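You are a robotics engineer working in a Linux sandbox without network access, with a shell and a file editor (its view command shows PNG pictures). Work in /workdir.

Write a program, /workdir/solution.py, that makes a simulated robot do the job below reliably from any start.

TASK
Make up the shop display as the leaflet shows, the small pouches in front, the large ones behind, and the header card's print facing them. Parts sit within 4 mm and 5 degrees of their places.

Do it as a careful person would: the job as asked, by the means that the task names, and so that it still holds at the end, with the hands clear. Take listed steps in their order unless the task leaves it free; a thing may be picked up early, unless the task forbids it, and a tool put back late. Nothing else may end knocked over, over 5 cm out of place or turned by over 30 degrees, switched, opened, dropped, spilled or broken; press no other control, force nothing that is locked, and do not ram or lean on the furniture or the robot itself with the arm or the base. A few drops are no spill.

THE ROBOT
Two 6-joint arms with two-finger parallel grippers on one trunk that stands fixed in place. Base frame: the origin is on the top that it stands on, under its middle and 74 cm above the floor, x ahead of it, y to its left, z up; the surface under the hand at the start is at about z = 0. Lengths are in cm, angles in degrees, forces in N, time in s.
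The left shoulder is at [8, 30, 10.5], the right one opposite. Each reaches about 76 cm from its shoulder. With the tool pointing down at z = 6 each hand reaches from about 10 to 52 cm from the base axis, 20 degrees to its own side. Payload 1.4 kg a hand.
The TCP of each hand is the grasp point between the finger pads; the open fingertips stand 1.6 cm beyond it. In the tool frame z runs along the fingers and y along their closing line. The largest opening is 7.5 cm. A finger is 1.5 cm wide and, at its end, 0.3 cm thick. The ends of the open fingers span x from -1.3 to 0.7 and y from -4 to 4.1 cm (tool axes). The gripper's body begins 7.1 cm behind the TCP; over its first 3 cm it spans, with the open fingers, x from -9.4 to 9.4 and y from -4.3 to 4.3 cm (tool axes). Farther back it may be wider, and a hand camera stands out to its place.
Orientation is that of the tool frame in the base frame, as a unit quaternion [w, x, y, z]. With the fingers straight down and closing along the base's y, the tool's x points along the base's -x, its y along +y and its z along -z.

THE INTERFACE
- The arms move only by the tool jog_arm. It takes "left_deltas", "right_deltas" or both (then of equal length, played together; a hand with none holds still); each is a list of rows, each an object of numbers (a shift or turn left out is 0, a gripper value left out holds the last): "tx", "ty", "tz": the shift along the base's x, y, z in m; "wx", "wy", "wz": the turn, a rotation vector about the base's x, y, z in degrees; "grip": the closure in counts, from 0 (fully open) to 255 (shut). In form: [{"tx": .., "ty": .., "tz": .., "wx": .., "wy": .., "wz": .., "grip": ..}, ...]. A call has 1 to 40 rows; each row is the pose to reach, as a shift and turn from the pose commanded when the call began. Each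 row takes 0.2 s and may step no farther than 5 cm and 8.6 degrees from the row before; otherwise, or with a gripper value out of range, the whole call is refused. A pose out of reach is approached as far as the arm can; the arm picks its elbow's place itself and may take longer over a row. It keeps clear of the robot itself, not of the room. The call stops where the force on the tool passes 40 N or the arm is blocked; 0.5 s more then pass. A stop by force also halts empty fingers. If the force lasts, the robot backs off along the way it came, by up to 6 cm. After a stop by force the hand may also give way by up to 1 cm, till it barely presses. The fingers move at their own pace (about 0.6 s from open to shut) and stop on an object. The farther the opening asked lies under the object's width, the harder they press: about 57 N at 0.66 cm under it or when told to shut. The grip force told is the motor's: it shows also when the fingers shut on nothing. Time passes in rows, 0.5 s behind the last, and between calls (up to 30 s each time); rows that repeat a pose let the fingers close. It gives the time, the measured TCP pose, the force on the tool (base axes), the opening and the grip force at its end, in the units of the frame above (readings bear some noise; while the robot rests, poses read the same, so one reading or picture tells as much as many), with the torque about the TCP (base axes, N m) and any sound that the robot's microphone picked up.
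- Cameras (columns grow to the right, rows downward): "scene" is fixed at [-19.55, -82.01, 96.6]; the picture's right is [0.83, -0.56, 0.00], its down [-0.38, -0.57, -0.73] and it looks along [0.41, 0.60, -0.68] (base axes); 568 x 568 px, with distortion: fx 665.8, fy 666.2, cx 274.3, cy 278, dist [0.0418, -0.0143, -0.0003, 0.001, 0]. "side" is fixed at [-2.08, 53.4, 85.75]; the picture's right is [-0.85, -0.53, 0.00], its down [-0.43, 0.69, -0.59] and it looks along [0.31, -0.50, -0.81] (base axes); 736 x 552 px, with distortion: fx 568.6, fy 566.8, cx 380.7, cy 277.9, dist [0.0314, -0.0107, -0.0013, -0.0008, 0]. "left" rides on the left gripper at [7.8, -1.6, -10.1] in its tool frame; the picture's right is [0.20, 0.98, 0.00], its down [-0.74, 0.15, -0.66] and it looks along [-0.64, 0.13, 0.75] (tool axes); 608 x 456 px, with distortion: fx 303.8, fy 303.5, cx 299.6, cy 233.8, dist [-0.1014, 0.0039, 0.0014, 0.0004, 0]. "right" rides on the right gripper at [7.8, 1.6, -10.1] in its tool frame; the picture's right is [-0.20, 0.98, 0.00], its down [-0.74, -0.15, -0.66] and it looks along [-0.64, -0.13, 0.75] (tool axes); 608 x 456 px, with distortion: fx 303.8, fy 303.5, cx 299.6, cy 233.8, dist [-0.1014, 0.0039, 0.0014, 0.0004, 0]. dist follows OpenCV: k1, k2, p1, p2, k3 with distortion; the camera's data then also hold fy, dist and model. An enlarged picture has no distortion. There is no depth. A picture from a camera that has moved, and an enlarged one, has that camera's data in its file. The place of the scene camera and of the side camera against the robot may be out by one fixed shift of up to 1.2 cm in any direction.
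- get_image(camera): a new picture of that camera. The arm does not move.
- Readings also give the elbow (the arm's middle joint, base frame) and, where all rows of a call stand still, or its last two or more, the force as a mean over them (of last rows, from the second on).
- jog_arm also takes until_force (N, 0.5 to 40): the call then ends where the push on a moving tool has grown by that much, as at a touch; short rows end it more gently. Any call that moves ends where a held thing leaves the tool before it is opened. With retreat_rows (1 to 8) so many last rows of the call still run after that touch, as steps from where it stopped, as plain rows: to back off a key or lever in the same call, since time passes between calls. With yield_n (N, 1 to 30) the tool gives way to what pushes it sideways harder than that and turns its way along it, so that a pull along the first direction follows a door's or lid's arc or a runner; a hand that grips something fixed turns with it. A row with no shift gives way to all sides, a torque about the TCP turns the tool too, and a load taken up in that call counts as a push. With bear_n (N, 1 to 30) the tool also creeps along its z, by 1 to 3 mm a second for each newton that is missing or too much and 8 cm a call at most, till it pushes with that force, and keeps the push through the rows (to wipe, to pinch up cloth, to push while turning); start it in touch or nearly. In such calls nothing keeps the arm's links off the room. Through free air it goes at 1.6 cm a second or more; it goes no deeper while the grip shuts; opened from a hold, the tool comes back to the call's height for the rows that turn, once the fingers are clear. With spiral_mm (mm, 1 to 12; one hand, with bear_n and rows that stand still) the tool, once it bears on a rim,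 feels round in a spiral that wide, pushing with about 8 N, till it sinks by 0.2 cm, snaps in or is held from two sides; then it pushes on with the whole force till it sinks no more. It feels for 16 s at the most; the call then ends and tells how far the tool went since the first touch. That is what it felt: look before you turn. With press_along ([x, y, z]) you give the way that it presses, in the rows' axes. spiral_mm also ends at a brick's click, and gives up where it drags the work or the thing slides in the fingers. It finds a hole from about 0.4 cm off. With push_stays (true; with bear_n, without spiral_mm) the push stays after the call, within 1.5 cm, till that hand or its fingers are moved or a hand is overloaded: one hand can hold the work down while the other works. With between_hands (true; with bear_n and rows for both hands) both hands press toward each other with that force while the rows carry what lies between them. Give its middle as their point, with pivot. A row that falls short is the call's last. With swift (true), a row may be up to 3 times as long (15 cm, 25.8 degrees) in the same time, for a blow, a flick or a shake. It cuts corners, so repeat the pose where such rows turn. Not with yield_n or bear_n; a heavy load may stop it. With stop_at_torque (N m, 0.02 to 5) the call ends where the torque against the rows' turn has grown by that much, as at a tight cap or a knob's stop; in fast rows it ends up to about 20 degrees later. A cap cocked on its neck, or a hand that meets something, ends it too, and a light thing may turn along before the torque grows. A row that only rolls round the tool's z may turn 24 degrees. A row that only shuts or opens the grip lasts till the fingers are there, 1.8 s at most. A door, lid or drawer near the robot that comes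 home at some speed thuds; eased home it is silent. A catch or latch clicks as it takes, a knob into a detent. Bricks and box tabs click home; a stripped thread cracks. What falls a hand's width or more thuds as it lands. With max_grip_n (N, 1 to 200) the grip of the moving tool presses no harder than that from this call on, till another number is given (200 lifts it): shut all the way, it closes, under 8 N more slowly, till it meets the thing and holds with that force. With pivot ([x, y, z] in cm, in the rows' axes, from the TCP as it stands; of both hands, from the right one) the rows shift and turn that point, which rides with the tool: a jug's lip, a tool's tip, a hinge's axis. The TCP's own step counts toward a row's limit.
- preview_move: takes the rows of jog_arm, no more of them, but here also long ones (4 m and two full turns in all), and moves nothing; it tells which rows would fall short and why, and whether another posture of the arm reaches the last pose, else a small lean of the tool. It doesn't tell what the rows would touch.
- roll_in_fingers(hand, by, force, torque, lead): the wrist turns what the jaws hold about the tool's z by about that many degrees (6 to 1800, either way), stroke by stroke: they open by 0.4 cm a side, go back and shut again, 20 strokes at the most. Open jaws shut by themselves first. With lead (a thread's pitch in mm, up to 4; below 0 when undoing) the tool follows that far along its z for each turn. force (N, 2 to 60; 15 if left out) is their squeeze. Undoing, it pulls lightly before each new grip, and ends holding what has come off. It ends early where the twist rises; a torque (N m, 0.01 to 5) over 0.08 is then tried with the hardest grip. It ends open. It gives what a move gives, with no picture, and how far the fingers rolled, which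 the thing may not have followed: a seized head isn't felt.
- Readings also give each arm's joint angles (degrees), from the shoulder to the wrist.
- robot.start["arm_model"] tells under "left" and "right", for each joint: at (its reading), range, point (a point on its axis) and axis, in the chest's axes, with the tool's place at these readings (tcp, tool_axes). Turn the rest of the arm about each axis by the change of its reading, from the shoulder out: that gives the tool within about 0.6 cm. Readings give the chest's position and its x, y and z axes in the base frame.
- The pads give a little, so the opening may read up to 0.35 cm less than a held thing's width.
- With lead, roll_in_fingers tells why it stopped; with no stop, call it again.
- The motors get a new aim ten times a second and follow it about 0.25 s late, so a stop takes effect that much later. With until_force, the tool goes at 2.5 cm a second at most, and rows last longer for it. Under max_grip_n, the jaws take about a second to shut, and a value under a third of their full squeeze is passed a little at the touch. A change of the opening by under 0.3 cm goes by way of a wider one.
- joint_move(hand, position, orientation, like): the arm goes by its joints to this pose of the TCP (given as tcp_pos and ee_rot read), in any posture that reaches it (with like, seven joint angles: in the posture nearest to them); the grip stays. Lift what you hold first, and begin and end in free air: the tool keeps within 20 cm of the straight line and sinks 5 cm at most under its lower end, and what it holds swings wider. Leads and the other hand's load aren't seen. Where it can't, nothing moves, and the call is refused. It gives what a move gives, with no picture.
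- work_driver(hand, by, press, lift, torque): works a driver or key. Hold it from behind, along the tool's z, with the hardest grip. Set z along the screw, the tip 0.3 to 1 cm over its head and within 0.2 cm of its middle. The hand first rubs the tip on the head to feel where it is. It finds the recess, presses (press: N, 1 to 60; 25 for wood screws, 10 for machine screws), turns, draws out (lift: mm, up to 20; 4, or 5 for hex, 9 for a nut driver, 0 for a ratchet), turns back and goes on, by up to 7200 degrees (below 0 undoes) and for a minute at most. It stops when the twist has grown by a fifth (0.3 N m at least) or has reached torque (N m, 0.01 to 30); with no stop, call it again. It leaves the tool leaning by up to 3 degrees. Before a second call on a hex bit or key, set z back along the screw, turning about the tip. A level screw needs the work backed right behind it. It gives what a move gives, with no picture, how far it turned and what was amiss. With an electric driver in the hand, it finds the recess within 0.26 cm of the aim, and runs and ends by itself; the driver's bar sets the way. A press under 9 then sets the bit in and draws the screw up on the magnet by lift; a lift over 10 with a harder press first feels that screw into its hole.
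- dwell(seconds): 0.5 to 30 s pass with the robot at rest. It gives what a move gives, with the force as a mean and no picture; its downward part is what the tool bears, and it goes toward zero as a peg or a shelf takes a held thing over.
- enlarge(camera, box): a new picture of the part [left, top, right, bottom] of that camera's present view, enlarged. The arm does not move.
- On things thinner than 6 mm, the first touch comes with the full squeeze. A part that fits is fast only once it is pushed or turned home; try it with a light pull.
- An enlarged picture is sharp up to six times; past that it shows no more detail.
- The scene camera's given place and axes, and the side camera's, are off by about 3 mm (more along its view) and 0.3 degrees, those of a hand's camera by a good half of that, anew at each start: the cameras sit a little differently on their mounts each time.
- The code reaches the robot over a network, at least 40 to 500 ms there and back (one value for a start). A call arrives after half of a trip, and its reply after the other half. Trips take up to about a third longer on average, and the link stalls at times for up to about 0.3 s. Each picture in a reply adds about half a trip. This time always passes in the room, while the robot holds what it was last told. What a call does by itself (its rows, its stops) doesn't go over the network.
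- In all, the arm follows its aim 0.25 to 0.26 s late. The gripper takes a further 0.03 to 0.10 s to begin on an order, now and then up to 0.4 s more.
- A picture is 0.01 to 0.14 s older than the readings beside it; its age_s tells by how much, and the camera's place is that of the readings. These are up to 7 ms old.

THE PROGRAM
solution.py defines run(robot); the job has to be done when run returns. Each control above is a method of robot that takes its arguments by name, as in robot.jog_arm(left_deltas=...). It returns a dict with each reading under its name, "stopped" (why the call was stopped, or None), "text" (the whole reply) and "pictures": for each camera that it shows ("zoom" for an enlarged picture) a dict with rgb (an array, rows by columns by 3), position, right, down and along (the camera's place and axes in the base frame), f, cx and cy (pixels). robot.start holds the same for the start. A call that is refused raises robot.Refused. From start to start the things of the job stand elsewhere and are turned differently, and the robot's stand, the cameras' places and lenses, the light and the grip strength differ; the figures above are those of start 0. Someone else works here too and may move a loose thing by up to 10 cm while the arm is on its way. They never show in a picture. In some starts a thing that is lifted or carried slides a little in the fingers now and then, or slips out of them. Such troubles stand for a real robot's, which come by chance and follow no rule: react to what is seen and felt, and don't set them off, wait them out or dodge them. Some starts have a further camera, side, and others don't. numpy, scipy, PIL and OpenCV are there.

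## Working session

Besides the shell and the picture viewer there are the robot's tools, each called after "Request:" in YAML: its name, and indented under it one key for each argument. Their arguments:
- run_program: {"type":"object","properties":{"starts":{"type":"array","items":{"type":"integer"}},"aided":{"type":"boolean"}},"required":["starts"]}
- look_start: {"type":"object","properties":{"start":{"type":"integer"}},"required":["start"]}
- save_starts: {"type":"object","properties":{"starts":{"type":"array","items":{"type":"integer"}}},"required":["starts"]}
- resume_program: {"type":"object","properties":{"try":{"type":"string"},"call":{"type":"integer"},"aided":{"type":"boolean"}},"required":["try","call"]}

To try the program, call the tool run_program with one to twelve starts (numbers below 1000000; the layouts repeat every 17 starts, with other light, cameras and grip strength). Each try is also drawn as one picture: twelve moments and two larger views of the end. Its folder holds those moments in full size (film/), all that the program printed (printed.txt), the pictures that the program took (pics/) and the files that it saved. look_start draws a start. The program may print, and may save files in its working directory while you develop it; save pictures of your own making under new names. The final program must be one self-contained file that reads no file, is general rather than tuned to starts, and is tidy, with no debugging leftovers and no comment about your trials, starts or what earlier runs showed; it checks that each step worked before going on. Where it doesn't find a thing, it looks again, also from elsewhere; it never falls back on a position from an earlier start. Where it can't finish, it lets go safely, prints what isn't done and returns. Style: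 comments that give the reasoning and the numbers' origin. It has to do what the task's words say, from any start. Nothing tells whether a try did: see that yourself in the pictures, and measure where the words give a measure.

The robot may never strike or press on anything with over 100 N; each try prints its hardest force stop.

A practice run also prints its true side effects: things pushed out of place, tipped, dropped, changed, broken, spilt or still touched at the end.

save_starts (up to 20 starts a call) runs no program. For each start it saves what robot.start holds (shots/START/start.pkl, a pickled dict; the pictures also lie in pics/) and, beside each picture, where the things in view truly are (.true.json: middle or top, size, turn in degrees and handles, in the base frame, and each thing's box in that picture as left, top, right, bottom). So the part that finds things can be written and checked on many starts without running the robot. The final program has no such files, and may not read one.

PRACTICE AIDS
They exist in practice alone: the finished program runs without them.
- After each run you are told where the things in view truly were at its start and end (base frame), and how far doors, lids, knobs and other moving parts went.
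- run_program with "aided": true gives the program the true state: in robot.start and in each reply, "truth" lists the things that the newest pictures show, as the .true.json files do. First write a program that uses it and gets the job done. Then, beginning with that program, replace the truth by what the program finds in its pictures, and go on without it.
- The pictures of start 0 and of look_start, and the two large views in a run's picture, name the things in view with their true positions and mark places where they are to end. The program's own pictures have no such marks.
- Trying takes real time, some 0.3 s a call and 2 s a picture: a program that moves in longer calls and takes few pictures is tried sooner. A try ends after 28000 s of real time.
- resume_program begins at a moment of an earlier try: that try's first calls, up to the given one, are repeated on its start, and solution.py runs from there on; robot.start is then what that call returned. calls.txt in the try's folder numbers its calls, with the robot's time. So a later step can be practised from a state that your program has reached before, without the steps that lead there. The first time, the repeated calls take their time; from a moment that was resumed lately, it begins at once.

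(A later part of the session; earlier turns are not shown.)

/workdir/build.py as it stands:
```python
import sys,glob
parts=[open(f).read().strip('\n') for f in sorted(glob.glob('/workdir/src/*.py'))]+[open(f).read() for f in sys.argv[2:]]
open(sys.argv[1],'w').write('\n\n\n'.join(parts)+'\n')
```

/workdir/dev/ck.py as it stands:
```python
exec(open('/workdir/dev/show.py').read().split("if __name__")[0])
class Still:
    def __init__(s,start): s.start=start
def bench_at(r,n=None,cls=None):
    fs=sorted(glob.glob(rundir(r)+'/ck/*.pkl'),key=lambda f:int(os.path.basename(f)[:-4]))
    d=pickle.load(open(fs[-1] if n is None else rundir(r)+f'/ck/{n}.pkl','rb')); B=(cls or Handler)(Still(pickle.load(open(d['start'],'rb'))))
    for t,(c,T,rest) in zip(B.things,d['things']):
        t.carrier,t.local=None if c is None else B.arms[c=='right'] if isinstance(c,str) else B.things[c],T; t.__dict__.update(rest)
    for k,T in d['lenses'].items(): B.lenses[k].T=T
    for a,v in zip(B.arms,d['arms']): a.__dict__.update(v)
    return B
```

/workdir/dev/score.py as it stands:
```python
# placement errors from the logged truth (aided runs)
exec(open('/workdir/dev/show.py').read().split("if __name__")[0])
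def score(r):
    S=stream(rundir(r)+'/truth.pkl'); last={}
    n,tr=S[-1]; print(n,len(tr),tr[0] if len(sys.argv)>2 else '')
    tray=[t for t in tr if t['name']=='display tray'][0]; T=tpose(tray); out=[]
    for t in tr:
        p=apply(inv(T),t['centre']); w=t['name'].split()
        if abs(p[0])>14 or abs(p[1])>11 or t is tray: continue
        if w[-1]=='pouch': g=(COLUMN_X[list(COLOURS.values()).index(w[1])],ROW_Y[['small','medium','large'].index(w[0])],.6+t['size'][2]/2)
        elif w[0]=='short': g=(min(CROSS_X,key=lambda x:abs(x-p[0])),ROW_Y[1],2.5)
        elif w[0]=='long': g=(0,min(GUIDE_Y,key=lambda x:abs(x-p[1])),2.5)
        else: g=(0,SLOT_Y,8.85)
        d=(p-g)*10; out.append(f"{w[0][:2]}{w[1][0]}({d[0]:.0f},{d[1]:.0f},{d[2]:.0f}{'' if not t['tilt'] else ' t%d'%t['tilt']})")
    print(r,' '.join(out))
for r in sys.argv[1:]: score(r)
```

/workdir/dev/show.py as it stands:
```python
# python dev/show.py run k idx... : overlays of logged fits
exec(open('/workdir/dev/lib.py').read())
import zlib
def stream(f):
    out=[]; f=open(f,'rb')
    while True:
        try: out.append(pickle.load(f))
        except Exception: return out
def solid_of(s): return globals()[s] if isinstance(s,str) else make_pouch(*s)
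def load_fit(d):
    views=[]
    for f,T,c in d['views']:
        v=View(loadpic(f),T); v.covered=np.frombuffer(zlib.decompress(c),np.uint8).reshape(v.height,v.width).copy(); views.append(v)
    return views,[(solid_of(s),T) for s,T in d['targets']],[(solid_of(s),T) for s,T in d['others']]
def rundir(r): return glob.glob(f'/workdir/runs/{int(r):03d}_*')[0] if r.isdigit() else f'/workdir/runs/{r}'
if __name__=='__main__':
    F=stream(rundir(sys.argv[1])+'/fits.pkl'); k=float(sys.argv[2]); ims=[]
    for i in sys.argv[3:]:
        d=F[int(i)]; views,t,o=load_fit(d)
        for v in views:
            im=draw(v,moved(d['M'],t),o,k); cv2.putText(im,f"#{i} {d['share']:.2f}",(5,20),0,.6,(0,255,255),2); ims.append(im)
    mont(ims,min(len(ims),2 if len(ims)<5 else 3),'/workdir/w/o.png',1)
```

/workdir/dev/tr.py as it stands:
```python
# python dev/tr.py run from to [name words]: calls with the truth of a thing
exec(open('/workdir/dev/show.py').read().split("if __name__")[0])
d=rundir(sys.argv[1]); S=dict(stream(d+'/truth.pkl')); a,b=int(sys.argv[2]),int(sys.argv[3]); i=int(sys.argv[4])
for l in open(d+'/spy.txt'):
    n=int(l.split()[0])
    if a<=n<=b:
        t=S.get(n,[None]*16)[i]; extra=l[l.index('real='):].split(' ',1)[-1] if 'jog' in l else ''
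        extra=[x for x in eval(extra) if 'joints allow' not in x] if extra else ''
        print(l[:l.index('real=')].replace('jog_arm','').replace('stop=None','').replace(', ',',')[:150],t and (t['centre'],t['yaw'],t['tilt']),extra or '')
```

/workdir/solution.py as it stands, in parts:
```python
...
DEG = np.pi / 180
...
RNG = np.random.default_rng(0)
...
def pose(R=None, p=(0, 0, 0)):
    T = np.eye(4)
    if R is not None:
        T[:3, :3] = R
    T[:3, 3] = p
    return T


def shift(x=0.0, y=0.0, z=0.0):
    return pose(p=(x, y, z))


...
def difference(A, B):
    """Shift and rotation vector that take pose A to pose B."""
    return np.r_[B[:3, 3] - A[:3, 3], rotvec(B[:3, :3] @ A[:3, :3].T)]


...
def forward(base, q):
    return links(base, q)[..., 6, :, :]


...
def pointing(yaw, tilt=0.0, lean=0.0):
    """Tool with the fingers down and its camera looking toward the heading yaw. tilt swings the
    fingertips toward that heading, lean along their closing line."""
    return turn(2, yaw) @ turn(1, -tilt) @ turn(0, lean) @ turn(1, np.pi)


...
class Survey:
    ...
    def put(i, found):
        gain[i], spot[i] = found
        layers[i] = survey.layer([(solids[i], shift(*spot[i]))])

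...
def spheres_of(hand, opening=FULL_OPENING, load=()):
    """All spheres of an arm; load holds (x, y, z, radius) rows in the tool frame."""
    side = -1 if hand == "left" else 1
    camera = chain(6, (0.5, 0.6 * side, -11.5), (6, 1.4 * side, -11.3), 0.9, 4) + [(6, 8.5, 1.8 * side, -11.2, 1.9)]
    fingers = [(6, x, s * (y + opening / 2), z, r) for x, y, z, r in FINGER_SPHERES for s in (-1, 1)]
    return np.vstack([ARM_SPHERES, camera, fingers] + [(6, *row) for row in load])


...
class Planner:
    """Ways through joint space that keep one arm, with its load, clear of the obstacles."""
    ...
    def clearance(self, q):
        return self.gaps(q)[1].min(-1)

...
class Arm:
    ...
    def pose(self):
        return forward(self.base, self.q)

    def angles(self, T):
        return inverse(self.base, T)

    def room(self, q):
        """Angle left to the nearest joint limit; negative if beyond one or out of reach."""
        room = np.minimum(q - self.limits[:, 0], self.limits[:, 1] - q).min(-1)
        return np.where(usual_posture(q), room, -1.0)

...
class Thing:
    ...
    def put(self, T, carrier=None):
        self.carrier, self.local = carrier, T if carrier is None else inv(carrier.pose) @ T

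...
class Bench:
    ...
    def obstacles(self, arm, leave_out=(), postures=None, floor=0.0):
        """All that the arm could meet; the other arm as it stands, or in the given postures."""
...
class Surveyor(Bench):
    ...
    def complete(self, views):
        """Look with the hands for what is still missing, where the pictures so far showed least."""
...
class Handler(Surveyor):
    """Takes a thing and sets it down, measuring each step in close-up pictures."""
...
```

```bash
cd /workdir && grep -h "out of reach" runs/017*/spy.txt | sed 's/.*"\(.* hand out of reach\)/\1/; s/.*\x27\([a-z]* hand out of reach\)/\1/' | sed 's/row [0-9]*//g; s/short by.*//' | sort | uniq -c; grep -c "out of reach" runs/017*/spy.txt; grep -c "head pan" runs/01[2-7]*/spy.txt | tr '\n' ' '; sed -n '283,293p' runs/017_start8/spy.txt | sed 's/F=.*stop=None//' | cut -c1-260; python dev/show.py 017_start5 1 62 67
```

```text
      3 right hand out of reach, approached as far as the arm can:  (: joint 4 at its end (1 is at the shoulder); 
      3 right hand out of reach, approached as far as the arm can:  (: the arm would meet the robot's body; 
runs/017_start1/spy.txt:0
runs/017_start2/spy.txt:0
runs/017_start4/spy.txt:0
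runs/017_start5/spy.txt:0
runs/017_start6/spy.txt:0
runs/017_start8/spy.txt:6
runs/012_start0/spy.txt:0 runs/013_start0/spy.txt:0 runs/014_start0/spy.txt:0 runs/015_start1/spy.txt:0 runs/015_start2/spy.txt:0 runs/016_start3/spy.txt:0 runs/017_start1/spy.txt:0 runs/017_start2/spy.txt:0 runs/017_start4/spy.txt:0 runs/017_start5/spy.txt:0 runs/017_start6/spy.txt:0 runs/017_start8/spy.txt:233 283 t=400.2 jog_arm right rows=6  tcp=[16.13, -23.7, 8.23]  real=1.5 ["right joints allow a turn about the tool's z of: [30.0, -30.0]", 'head pan, tilt: [3.6, 55.3]']
284 t=401.4 jog_arm right rows=3  tcp=[16.09, -23.75, 7.97]  real=0.9 ["right joints allow a turn about the tool's z of: [30.0, -20.0]", 'head pan, tilt: [3.6, 55.3]']
285 t=402.4 jog_arm right rows=3  tcp=[15.99, -23.71, 7.2]  real=0.8 ["right hand out of reach, approached as far as the arm can: row 2 (row 2: the arm would meet the robot's body; short by 0.9 cm and 2.0 degrees)", "right joints allow a turn about the tool's 
286 t=403.2 jog_arm right rows=3  tcp=[15.99, -23.71, 7.2]  real=0.7 ["right hand out of reach, approached as far as the arm can: row 1 (row 1: the arm would meet the robot's body; short by 0.6 cm and 1.0 degrees)", "right joints allow a turn about the tool's 
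287 t=404.4 jog_arm right rows=3  tcp=[15.99, -23.71, 7.2]  real=0.9 ["right joints allow a turn about the tool's z of: [20.0, 0.0]", 'head pan, tilt: [3.6, 55.3]']
288 t=405.8 jog_arm right rows=3 255 tcp=[15.98, -23.75, 7.16]  real=1.3 ["right joints allow a turn about the tool's z of: [20.0, -40.0]", 'head pan, tilt: [3.6, 55.3]']
289 t=407.2 jog_arm right rows=4  tcp=[16.03, -23.73, 9.36]  real=1.3 ["right joints allow a turn about the tool's z of: [190.0, -50.0]", 'head pan, tilt: [3.6, 55.3]']
290 t=408.7 jog_arm right rows=4  tcp=[16.04, -23.72, 12.76]  real=1.7 ["right joints allow a turn about the tool's z of: [170.0, -30.0]", 'head pan, tilt: [3.6, 55.3]']
291 t=410.5 jog_arm right rows=22  tcp=[16.38, -18.11, 17.07]  real=2.2 ['right hand out of reach, approached as far as the arm can: row 6 (row 6: joint 4 at its end (1 is at the shoulder); short by 0.7 cm and 3.0 degrees)', "right joints allow a turn about th
292 t=411.5 jog_arm right rows=2  tcp=[18.19, -15.33, 16.06]  real=1.0 ["right joints allow a turn about the tool's z of: [100.0, -90.0]", 'head pan, tilt: [3.6, 55.3]']
293 t=413.0 jog_arm right rows=4  tcp=[18.19, -15.24, 13.98]  real=1.8 ["right joints allow a turn about the tool's z of: [130.0, -120.0]", 'head pan, tilt: [3.6, 55.3]']
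```

View /workdir/w/o.png

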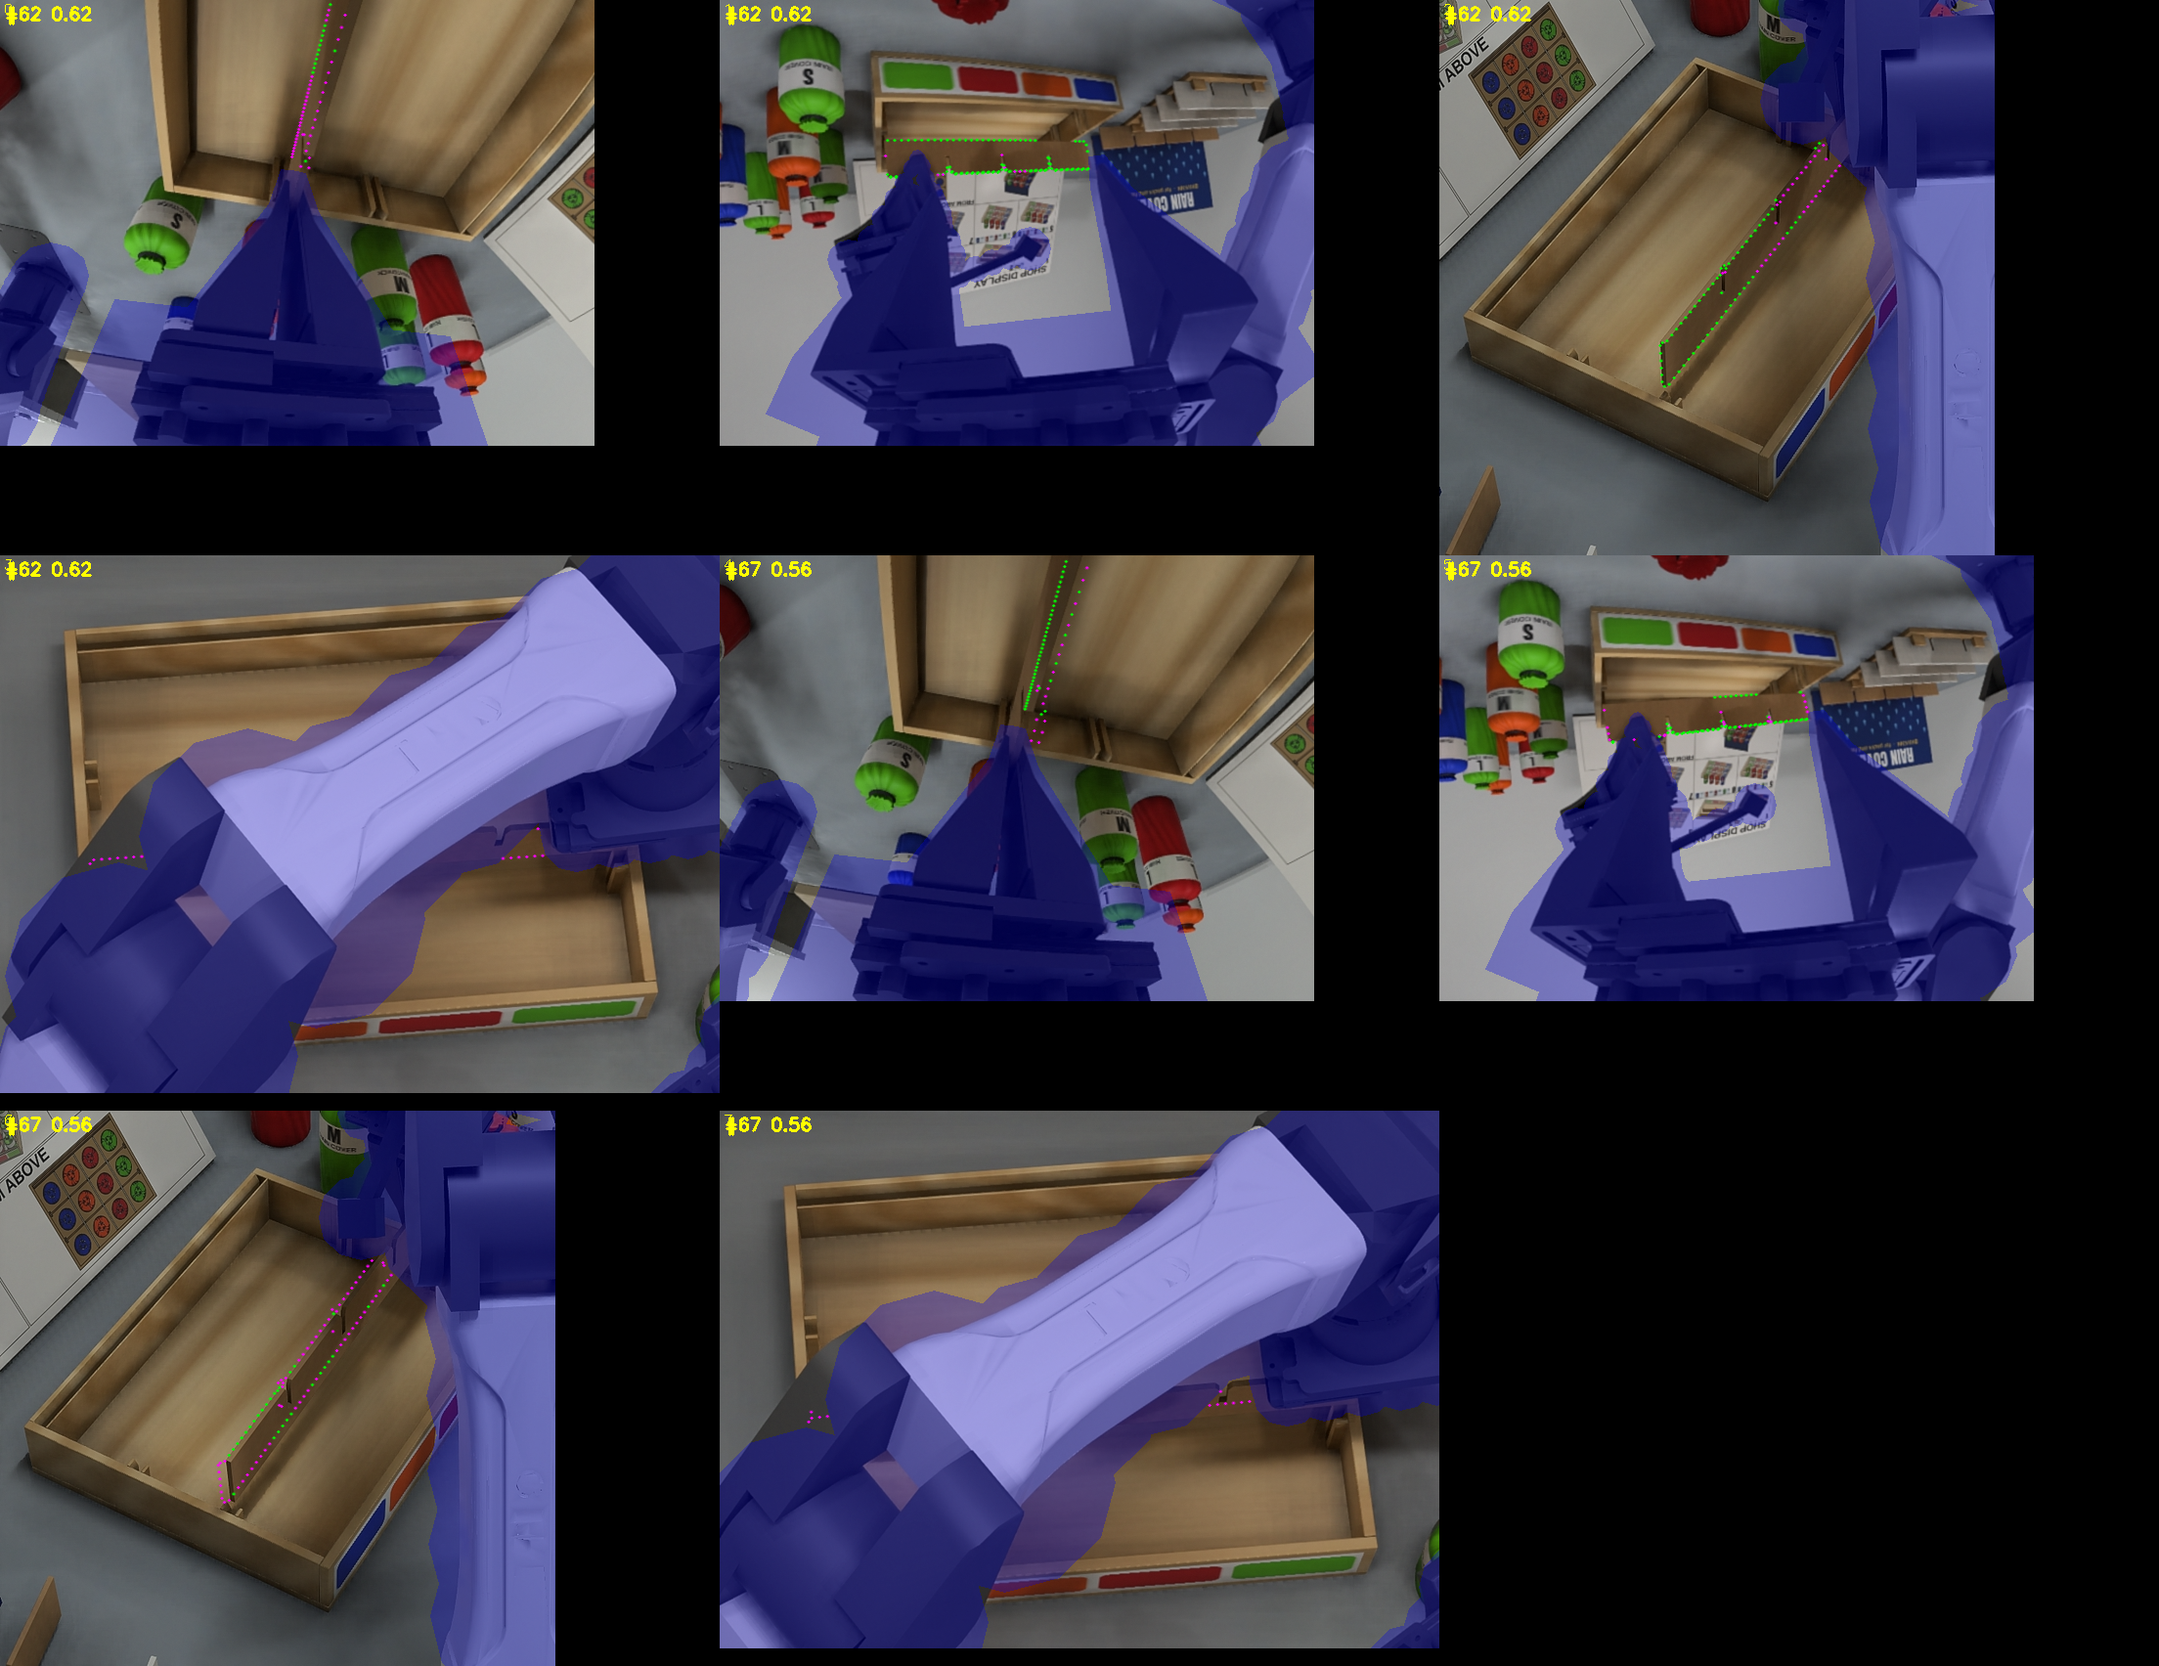

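```bash
cd /workdir && grep -h "head pan" runs/017_start8/spy.txt | sed 's/.*head pan/head pan/; s/\].*//' | sort | uniq -c; tail -42 runs/017_start2/log.txt | grep -v "^  *[~^]*$" | cut -c1-180 | head -24; tail -3 runs/017_start2/spy.txt | cut -c1-250; grep -B8 -A14 '!! fetch' runs/017_start4/log.txt | cut -c1-180; tail -4 runs/017_start4/spy.txt | cut -c1-200
```

```text
    233 head pan, tilt: [3.6, 55.3
[516 t=792 r=1072] CHECKPOINT 516
[516 t=792 r=1072] === MOVE large red pouch
[516 t=792 r=1072] > make_room large red pouch Plan(0.9 right grip=[0.  0.  8.8] 24 + [30.  0.] [150.   0.] None)
[516 t=792 r=1072] > fetch large red pouch Plan(0.9 right grip=[0.  0.  8.8] 24 + [30.  0.] [150.   0.] None)
[519 t=797 r=1077] Traceback (most recent call last):
  File "solution.py", line 1909, in run
    try: _run(SPY)
  File "solution.py", line 1804, in run
    while bench.move(thing).place is not None:
  File "<string>", line 7, in move
  File "solution.py", line 1792, in move
    self.fetch(thing, plan)
  File "solution.py", line 1880, in g
    try: return f(s, *a, **k)
  File "solution.py", line 1716, in fetch
    self.sight(arm, thing)
  File "solution.py", line 1678, in sight
    fits = {height: Fit([view], [(make_pouch(height, colour), T)], others, T[:3, 3], spread((0.9, 0.9, 0.3), (0.8, 0.8, 0)))
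  File "solution.py", line 1859, in _fit
    t = time.time(); _fi(s, views, targets, others, centre, covariance, search)
  File "solution.py", line 596, in __init__
    edge_sets = sample(x)
  File "solution.py", line 590, in sample
    sets = [Edges(view, moved(twist(x, centre), targets), others) for view in views]
517 t=793.3 jog_arm right rows=3 24 tcp=[38.6, 15.55, 15.39] F=[-0.9, -2.4, -2.2] M=[0.03, -0.05, 0.02] op=6.83 gf=0.0 stop=None real=0.9 ["right joints allow a turn about the tool's z of: [120.0, -110.0]"]
518 t=797.1 jog_arm right rows=16  tcp=[53.37, -9.54, 14.25] F=[-10.2, -4.1, -3.6] M=[0.07, -0.05, 0.08] op=6.83 gf=0.1 stop=None real=2.2 ["right joints allow a turn about the tool's z of: [130.0, -100.0]"]
519 get_image {'camera': 'right'} real=1.4
[340 t=606 r=895] > let_go small green pouch tray
[343 t=610 r=900] CHECKPOINT 343
[343 t=610 r=900] === MOVE medium blue pouch
[343 t=610 r=900] > make_room medium blue pouch Plan(0.9 left grip=[0. 0. 7.] 24 + [285.   0.] [90.  0.] None)
[343 t=610 r=900] > fetch medium blue pouch Plan(0.9 left grip=[0. 0. 7.] 24 + [285.   0.] [90.  0.] None)
[346 t=617 r=906]    fit#161 sight<fetch<g (7.2, 4) views=1 share=0.25 n=15 x=[-0.14 -1.85  0.13  0.12  0.01  0.  ] sd=[0.13 0.2  0.28 0.79 0.79 0.  ] 0.1s
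[346 t=617 r=906]    fit#162 sight<fetch<g (9.0, 4) views=1 share=0.83 n=54 x=[-0.37 -0.74  0.1  -0.18 -0.05  0.  ] sd=[0.08 0.12 0.19 0.64 0.62 0.  ] 0.1s
[346 t=617 r=906]    fit#163 sight<fetch<g (10.8, 4) views=1 share=0.14 n=8 x=[-0.99  0.1  -0.04 -0.01 -0.12 -0.  ] sd=[0.2  0.23 0.29 0.78 0.79 0.  ] 0.1s
[346 t=617 r=906] !! fetch Trouble("out of the left arm's reach")
[346 t=617 r=906] Traceback (most recent call last):
  File "solution.py", line 1909, in run
    try: _run(SPY)
         ~~~~^^^^^
  File "solution.py", line 1804, in run
    while bench.move(thing).place is not None:
          ~~~~~~~~~~^^^^^^^
  File "<string>", line 7, in move
  File "solution.py", line 1792, in move
    self.fetch(thing, plan)
    ~~~~~~~~~~^^^^^^^^^^^^^
  File "solution.py", line 1880, in g
    try: return f(s, *a, **k)
                ~^^^^^^^^^^^^
343 t=610.1 jog_arm left rows=6  tcp=[19.42, 31.25, 13.36] F=[-2.1, -3.0, -5.2] M=[0.03, -0.07, 0.05] op=5.83 gf=0.1 stop=None real=1.5 ["left joints allow a turn about the tool's z of: [180.0, -90.0]
344 t=611.7 jog_arm left rows=3 24 tcp=[19.5, 31.26, 13.48] F=[0.3, -0.5, 0.6] M=[0.0, -0.02, 0.01] op=6.82 gf=0.0 stop=None real=1.0 ["left joints allow a turn about the tool's z of: [180.0, -90.0]"]
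345 t=616.7 jog_arm left rows=21  tcp=[31.28, -15.74, 14.07] F=[3.9, -4.6, 2.3] M=[0.1, 0.03, 0.02] op=6.82 gf=0.1 stop=None real=3.0 ["left joints allow a turn about the tool's z of: [100.0, -130.0]"
346 get_image {'camera': 'left'} real=1.7
```

```bash
cd /workdir
cat > exp/prev.py <<'E'
import pickle
def run(robot):
    B = Handler(robot); out = []
    B.leaflet.put(shift(150, 0, 0))
    for k in range(420):
        arm = B.arms[k % 2]; pl = Planner(arm, spheres_of(arm.hand), B.obstacles(arm)); mode = k // 2 % 4
        for _ in range(3000):
            if mode < 2: a = RNG.uniform(-1.2, 1.2); r = RNG.uniform(7, 17); p = arm.base[:3, 3] * (1, 1, 0) + (r * np.cos(a), r * np.sin(a), RNG.uniform(3, 16))
            elif mode == 2: p = np.array([RNG.uniform(-3, 14), RNG.uniform(-10, 10), RNG.uniform(3, 30)])
            else: p = np.array([RNG.uniform(12, 50), -np.sign(arm.base[1, 3]) * RNG.uniform(10, 30), RNG.uniform(6, 35)])
            q = arm.angles(shift(*p) @ pointing(RNG.uniform(-np.pi, np.pi), RNG.uniform(-20, 40) * DEG, RNG.normal() * 0.1))
            if arm.room(q) > 2 * DEG and -1.5 < pl.clearance(q) < 0.5: break
        else: continue
        qs = arm.q + (1 - (1 - np.linspace(0, 1, 41)[1:, None]) ** 2) * (q - arm.q)
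        rows = [dict(zip(("tx", "ty", "tz", "wx", "wy", "wz"), (difference(arm.command, T) / np.repeat((100, DEG), 3)).tolist())) for T in forward(arm.nominal, qs)]
        try: out.append((arm.hand, mode, qs, robot.preview_move(**{arm.hand + '_deltas': rows})['text']))
        except robot.Refused as e: out.append((arm.hand, mode, qs, 'REF ' + str(e)))
    pickle.dump((dict(robot.start), out), open('prev.pkl', 'wb')); print(out[0][3][:600])
E
python build.py solution.py exp/prev.py
```

```text
(no output)
```

Request:
run_program:
  starts: [8]
  aided: true

```text
start 8: the program ran to its end; ended at 61 s after 420 calls; force stops 0; side effects: none; picture: runs/018_start8/film.png
truly, at the start (base frame, cm): display tray middle [32.5, 0.8, 2.2], turned -91.0 degrees; short divider middle [19.8, 29.6, 2.7], turned -73.0 degrees; short divider middle [23.3, 30.6, 2.7], turned -73.0 degrees; short divider middle [26.7, 31.7, 2.7], turned -73.0 degrees; long divider middle [30.1, 32.8, 2.7], turned -73.0 degrees; long divider middle [33.6, 33.8, 2.7], turned -73.0 degrees; header card middle [37.4, 35.0, 9.1], turned -73.0 degrees; small blue pouch middle [16.1, -23.7, 3.6], turned -95.0 degrees; small orange pouch middle [34.1, -29.4, 3.6], turned -54.0 degrees; small red pouch middle [23.6, -18.0, 3.6], turned -110.0 degrees; small green pouch middle [24.3, -28.6, 3.6], turned -33.0 degrees; medium blue pouch middle [31.1, -38.6, 4.5], turned -98.0 degrees; medium orange pouch middle [31.3, -18.3, 4.5], turned -88.0 degrees; medium red pouch middle [38.6, -37.8, 4.5], turned -69.0 degrees; medium green pouch middle [39.6, -17.0, 4.5], turned -80.0 degrees; large blue pouch middle [41.5, -25.7, 5.4], turned -71.0 degrees
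truly, at the end (base frame, cm): display tray middle [32.5, 0.8, 2.2], turned -91.0 degrees; short divider middle [19.8, 29.6, 2.7], turned -73.0 degrees; short divider middle [23.3, 30.6, 2.7], turned -73.0 degrees; short divider middle [26.7, 31.7, 2.7], turned -73.0 degrees; long divider middle [30.1, 32.8, 2.7], turned -73.0 degrees; long divider middle [33.6, 33.8, 2.7], turned -73.0 degrees; header card middle [37.4, 35.0, 9.1], turned -73.0 degrees; small blue pouch middle [16.1, -23.7, 3.6], turned -95.0 degrees; small orange pouch middle [34.1, -29.4, 3.6], turned -54.0 degrees; small red pouch middle [23.6, -18.0, 3.6], turned -110.0 degrees; small green pouch middle [24.3, -28.6, 3.6], turned -33.0 degrees; medium blue pouch middle [31.1, -38.6, 4.5], turned -98.0 degrees; medium orange pouch middle [31.3, -18.3, 4.5], turned -88.0 degrees; medium red pouch middle [38.6, -37.8, 4.5], turned -69.0 degrees; medium green pouch middle [39.6, -17.0, 4.5], turned -80.0 degrees; large blue pouch middle [41.5, -25.7, 5.4], turned -71.0 degrees
left hand would fall short: row 31, 32, 33, 34, 35, 36, 37, 38, 39, 40 (row 31: the arm would meet the robot's body; short by 0.5 cm and 2.0 degrees; no clear posture reaches the last pose from here; it does with the tool turned by [-15.0, 3.0, 1.0] degrees about the base axes)
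```

```bash
cd /workdir; ls; wc -l src/*.py
```

```text
build.py
dev
exp
pics
runs
shots
solution.py
src
start0
w
  169 src/a_base.py
  216 src/b_models.py
  235 src/c_vision.py
  225 src/d_find.py
  139 src/e_plan.py
  187 src/f_arm.py
  204 src/g_bench.py
  118 src/h_survey.py
  286 src/i_handle.py
    8 src/j_job.py
 1787 total
```

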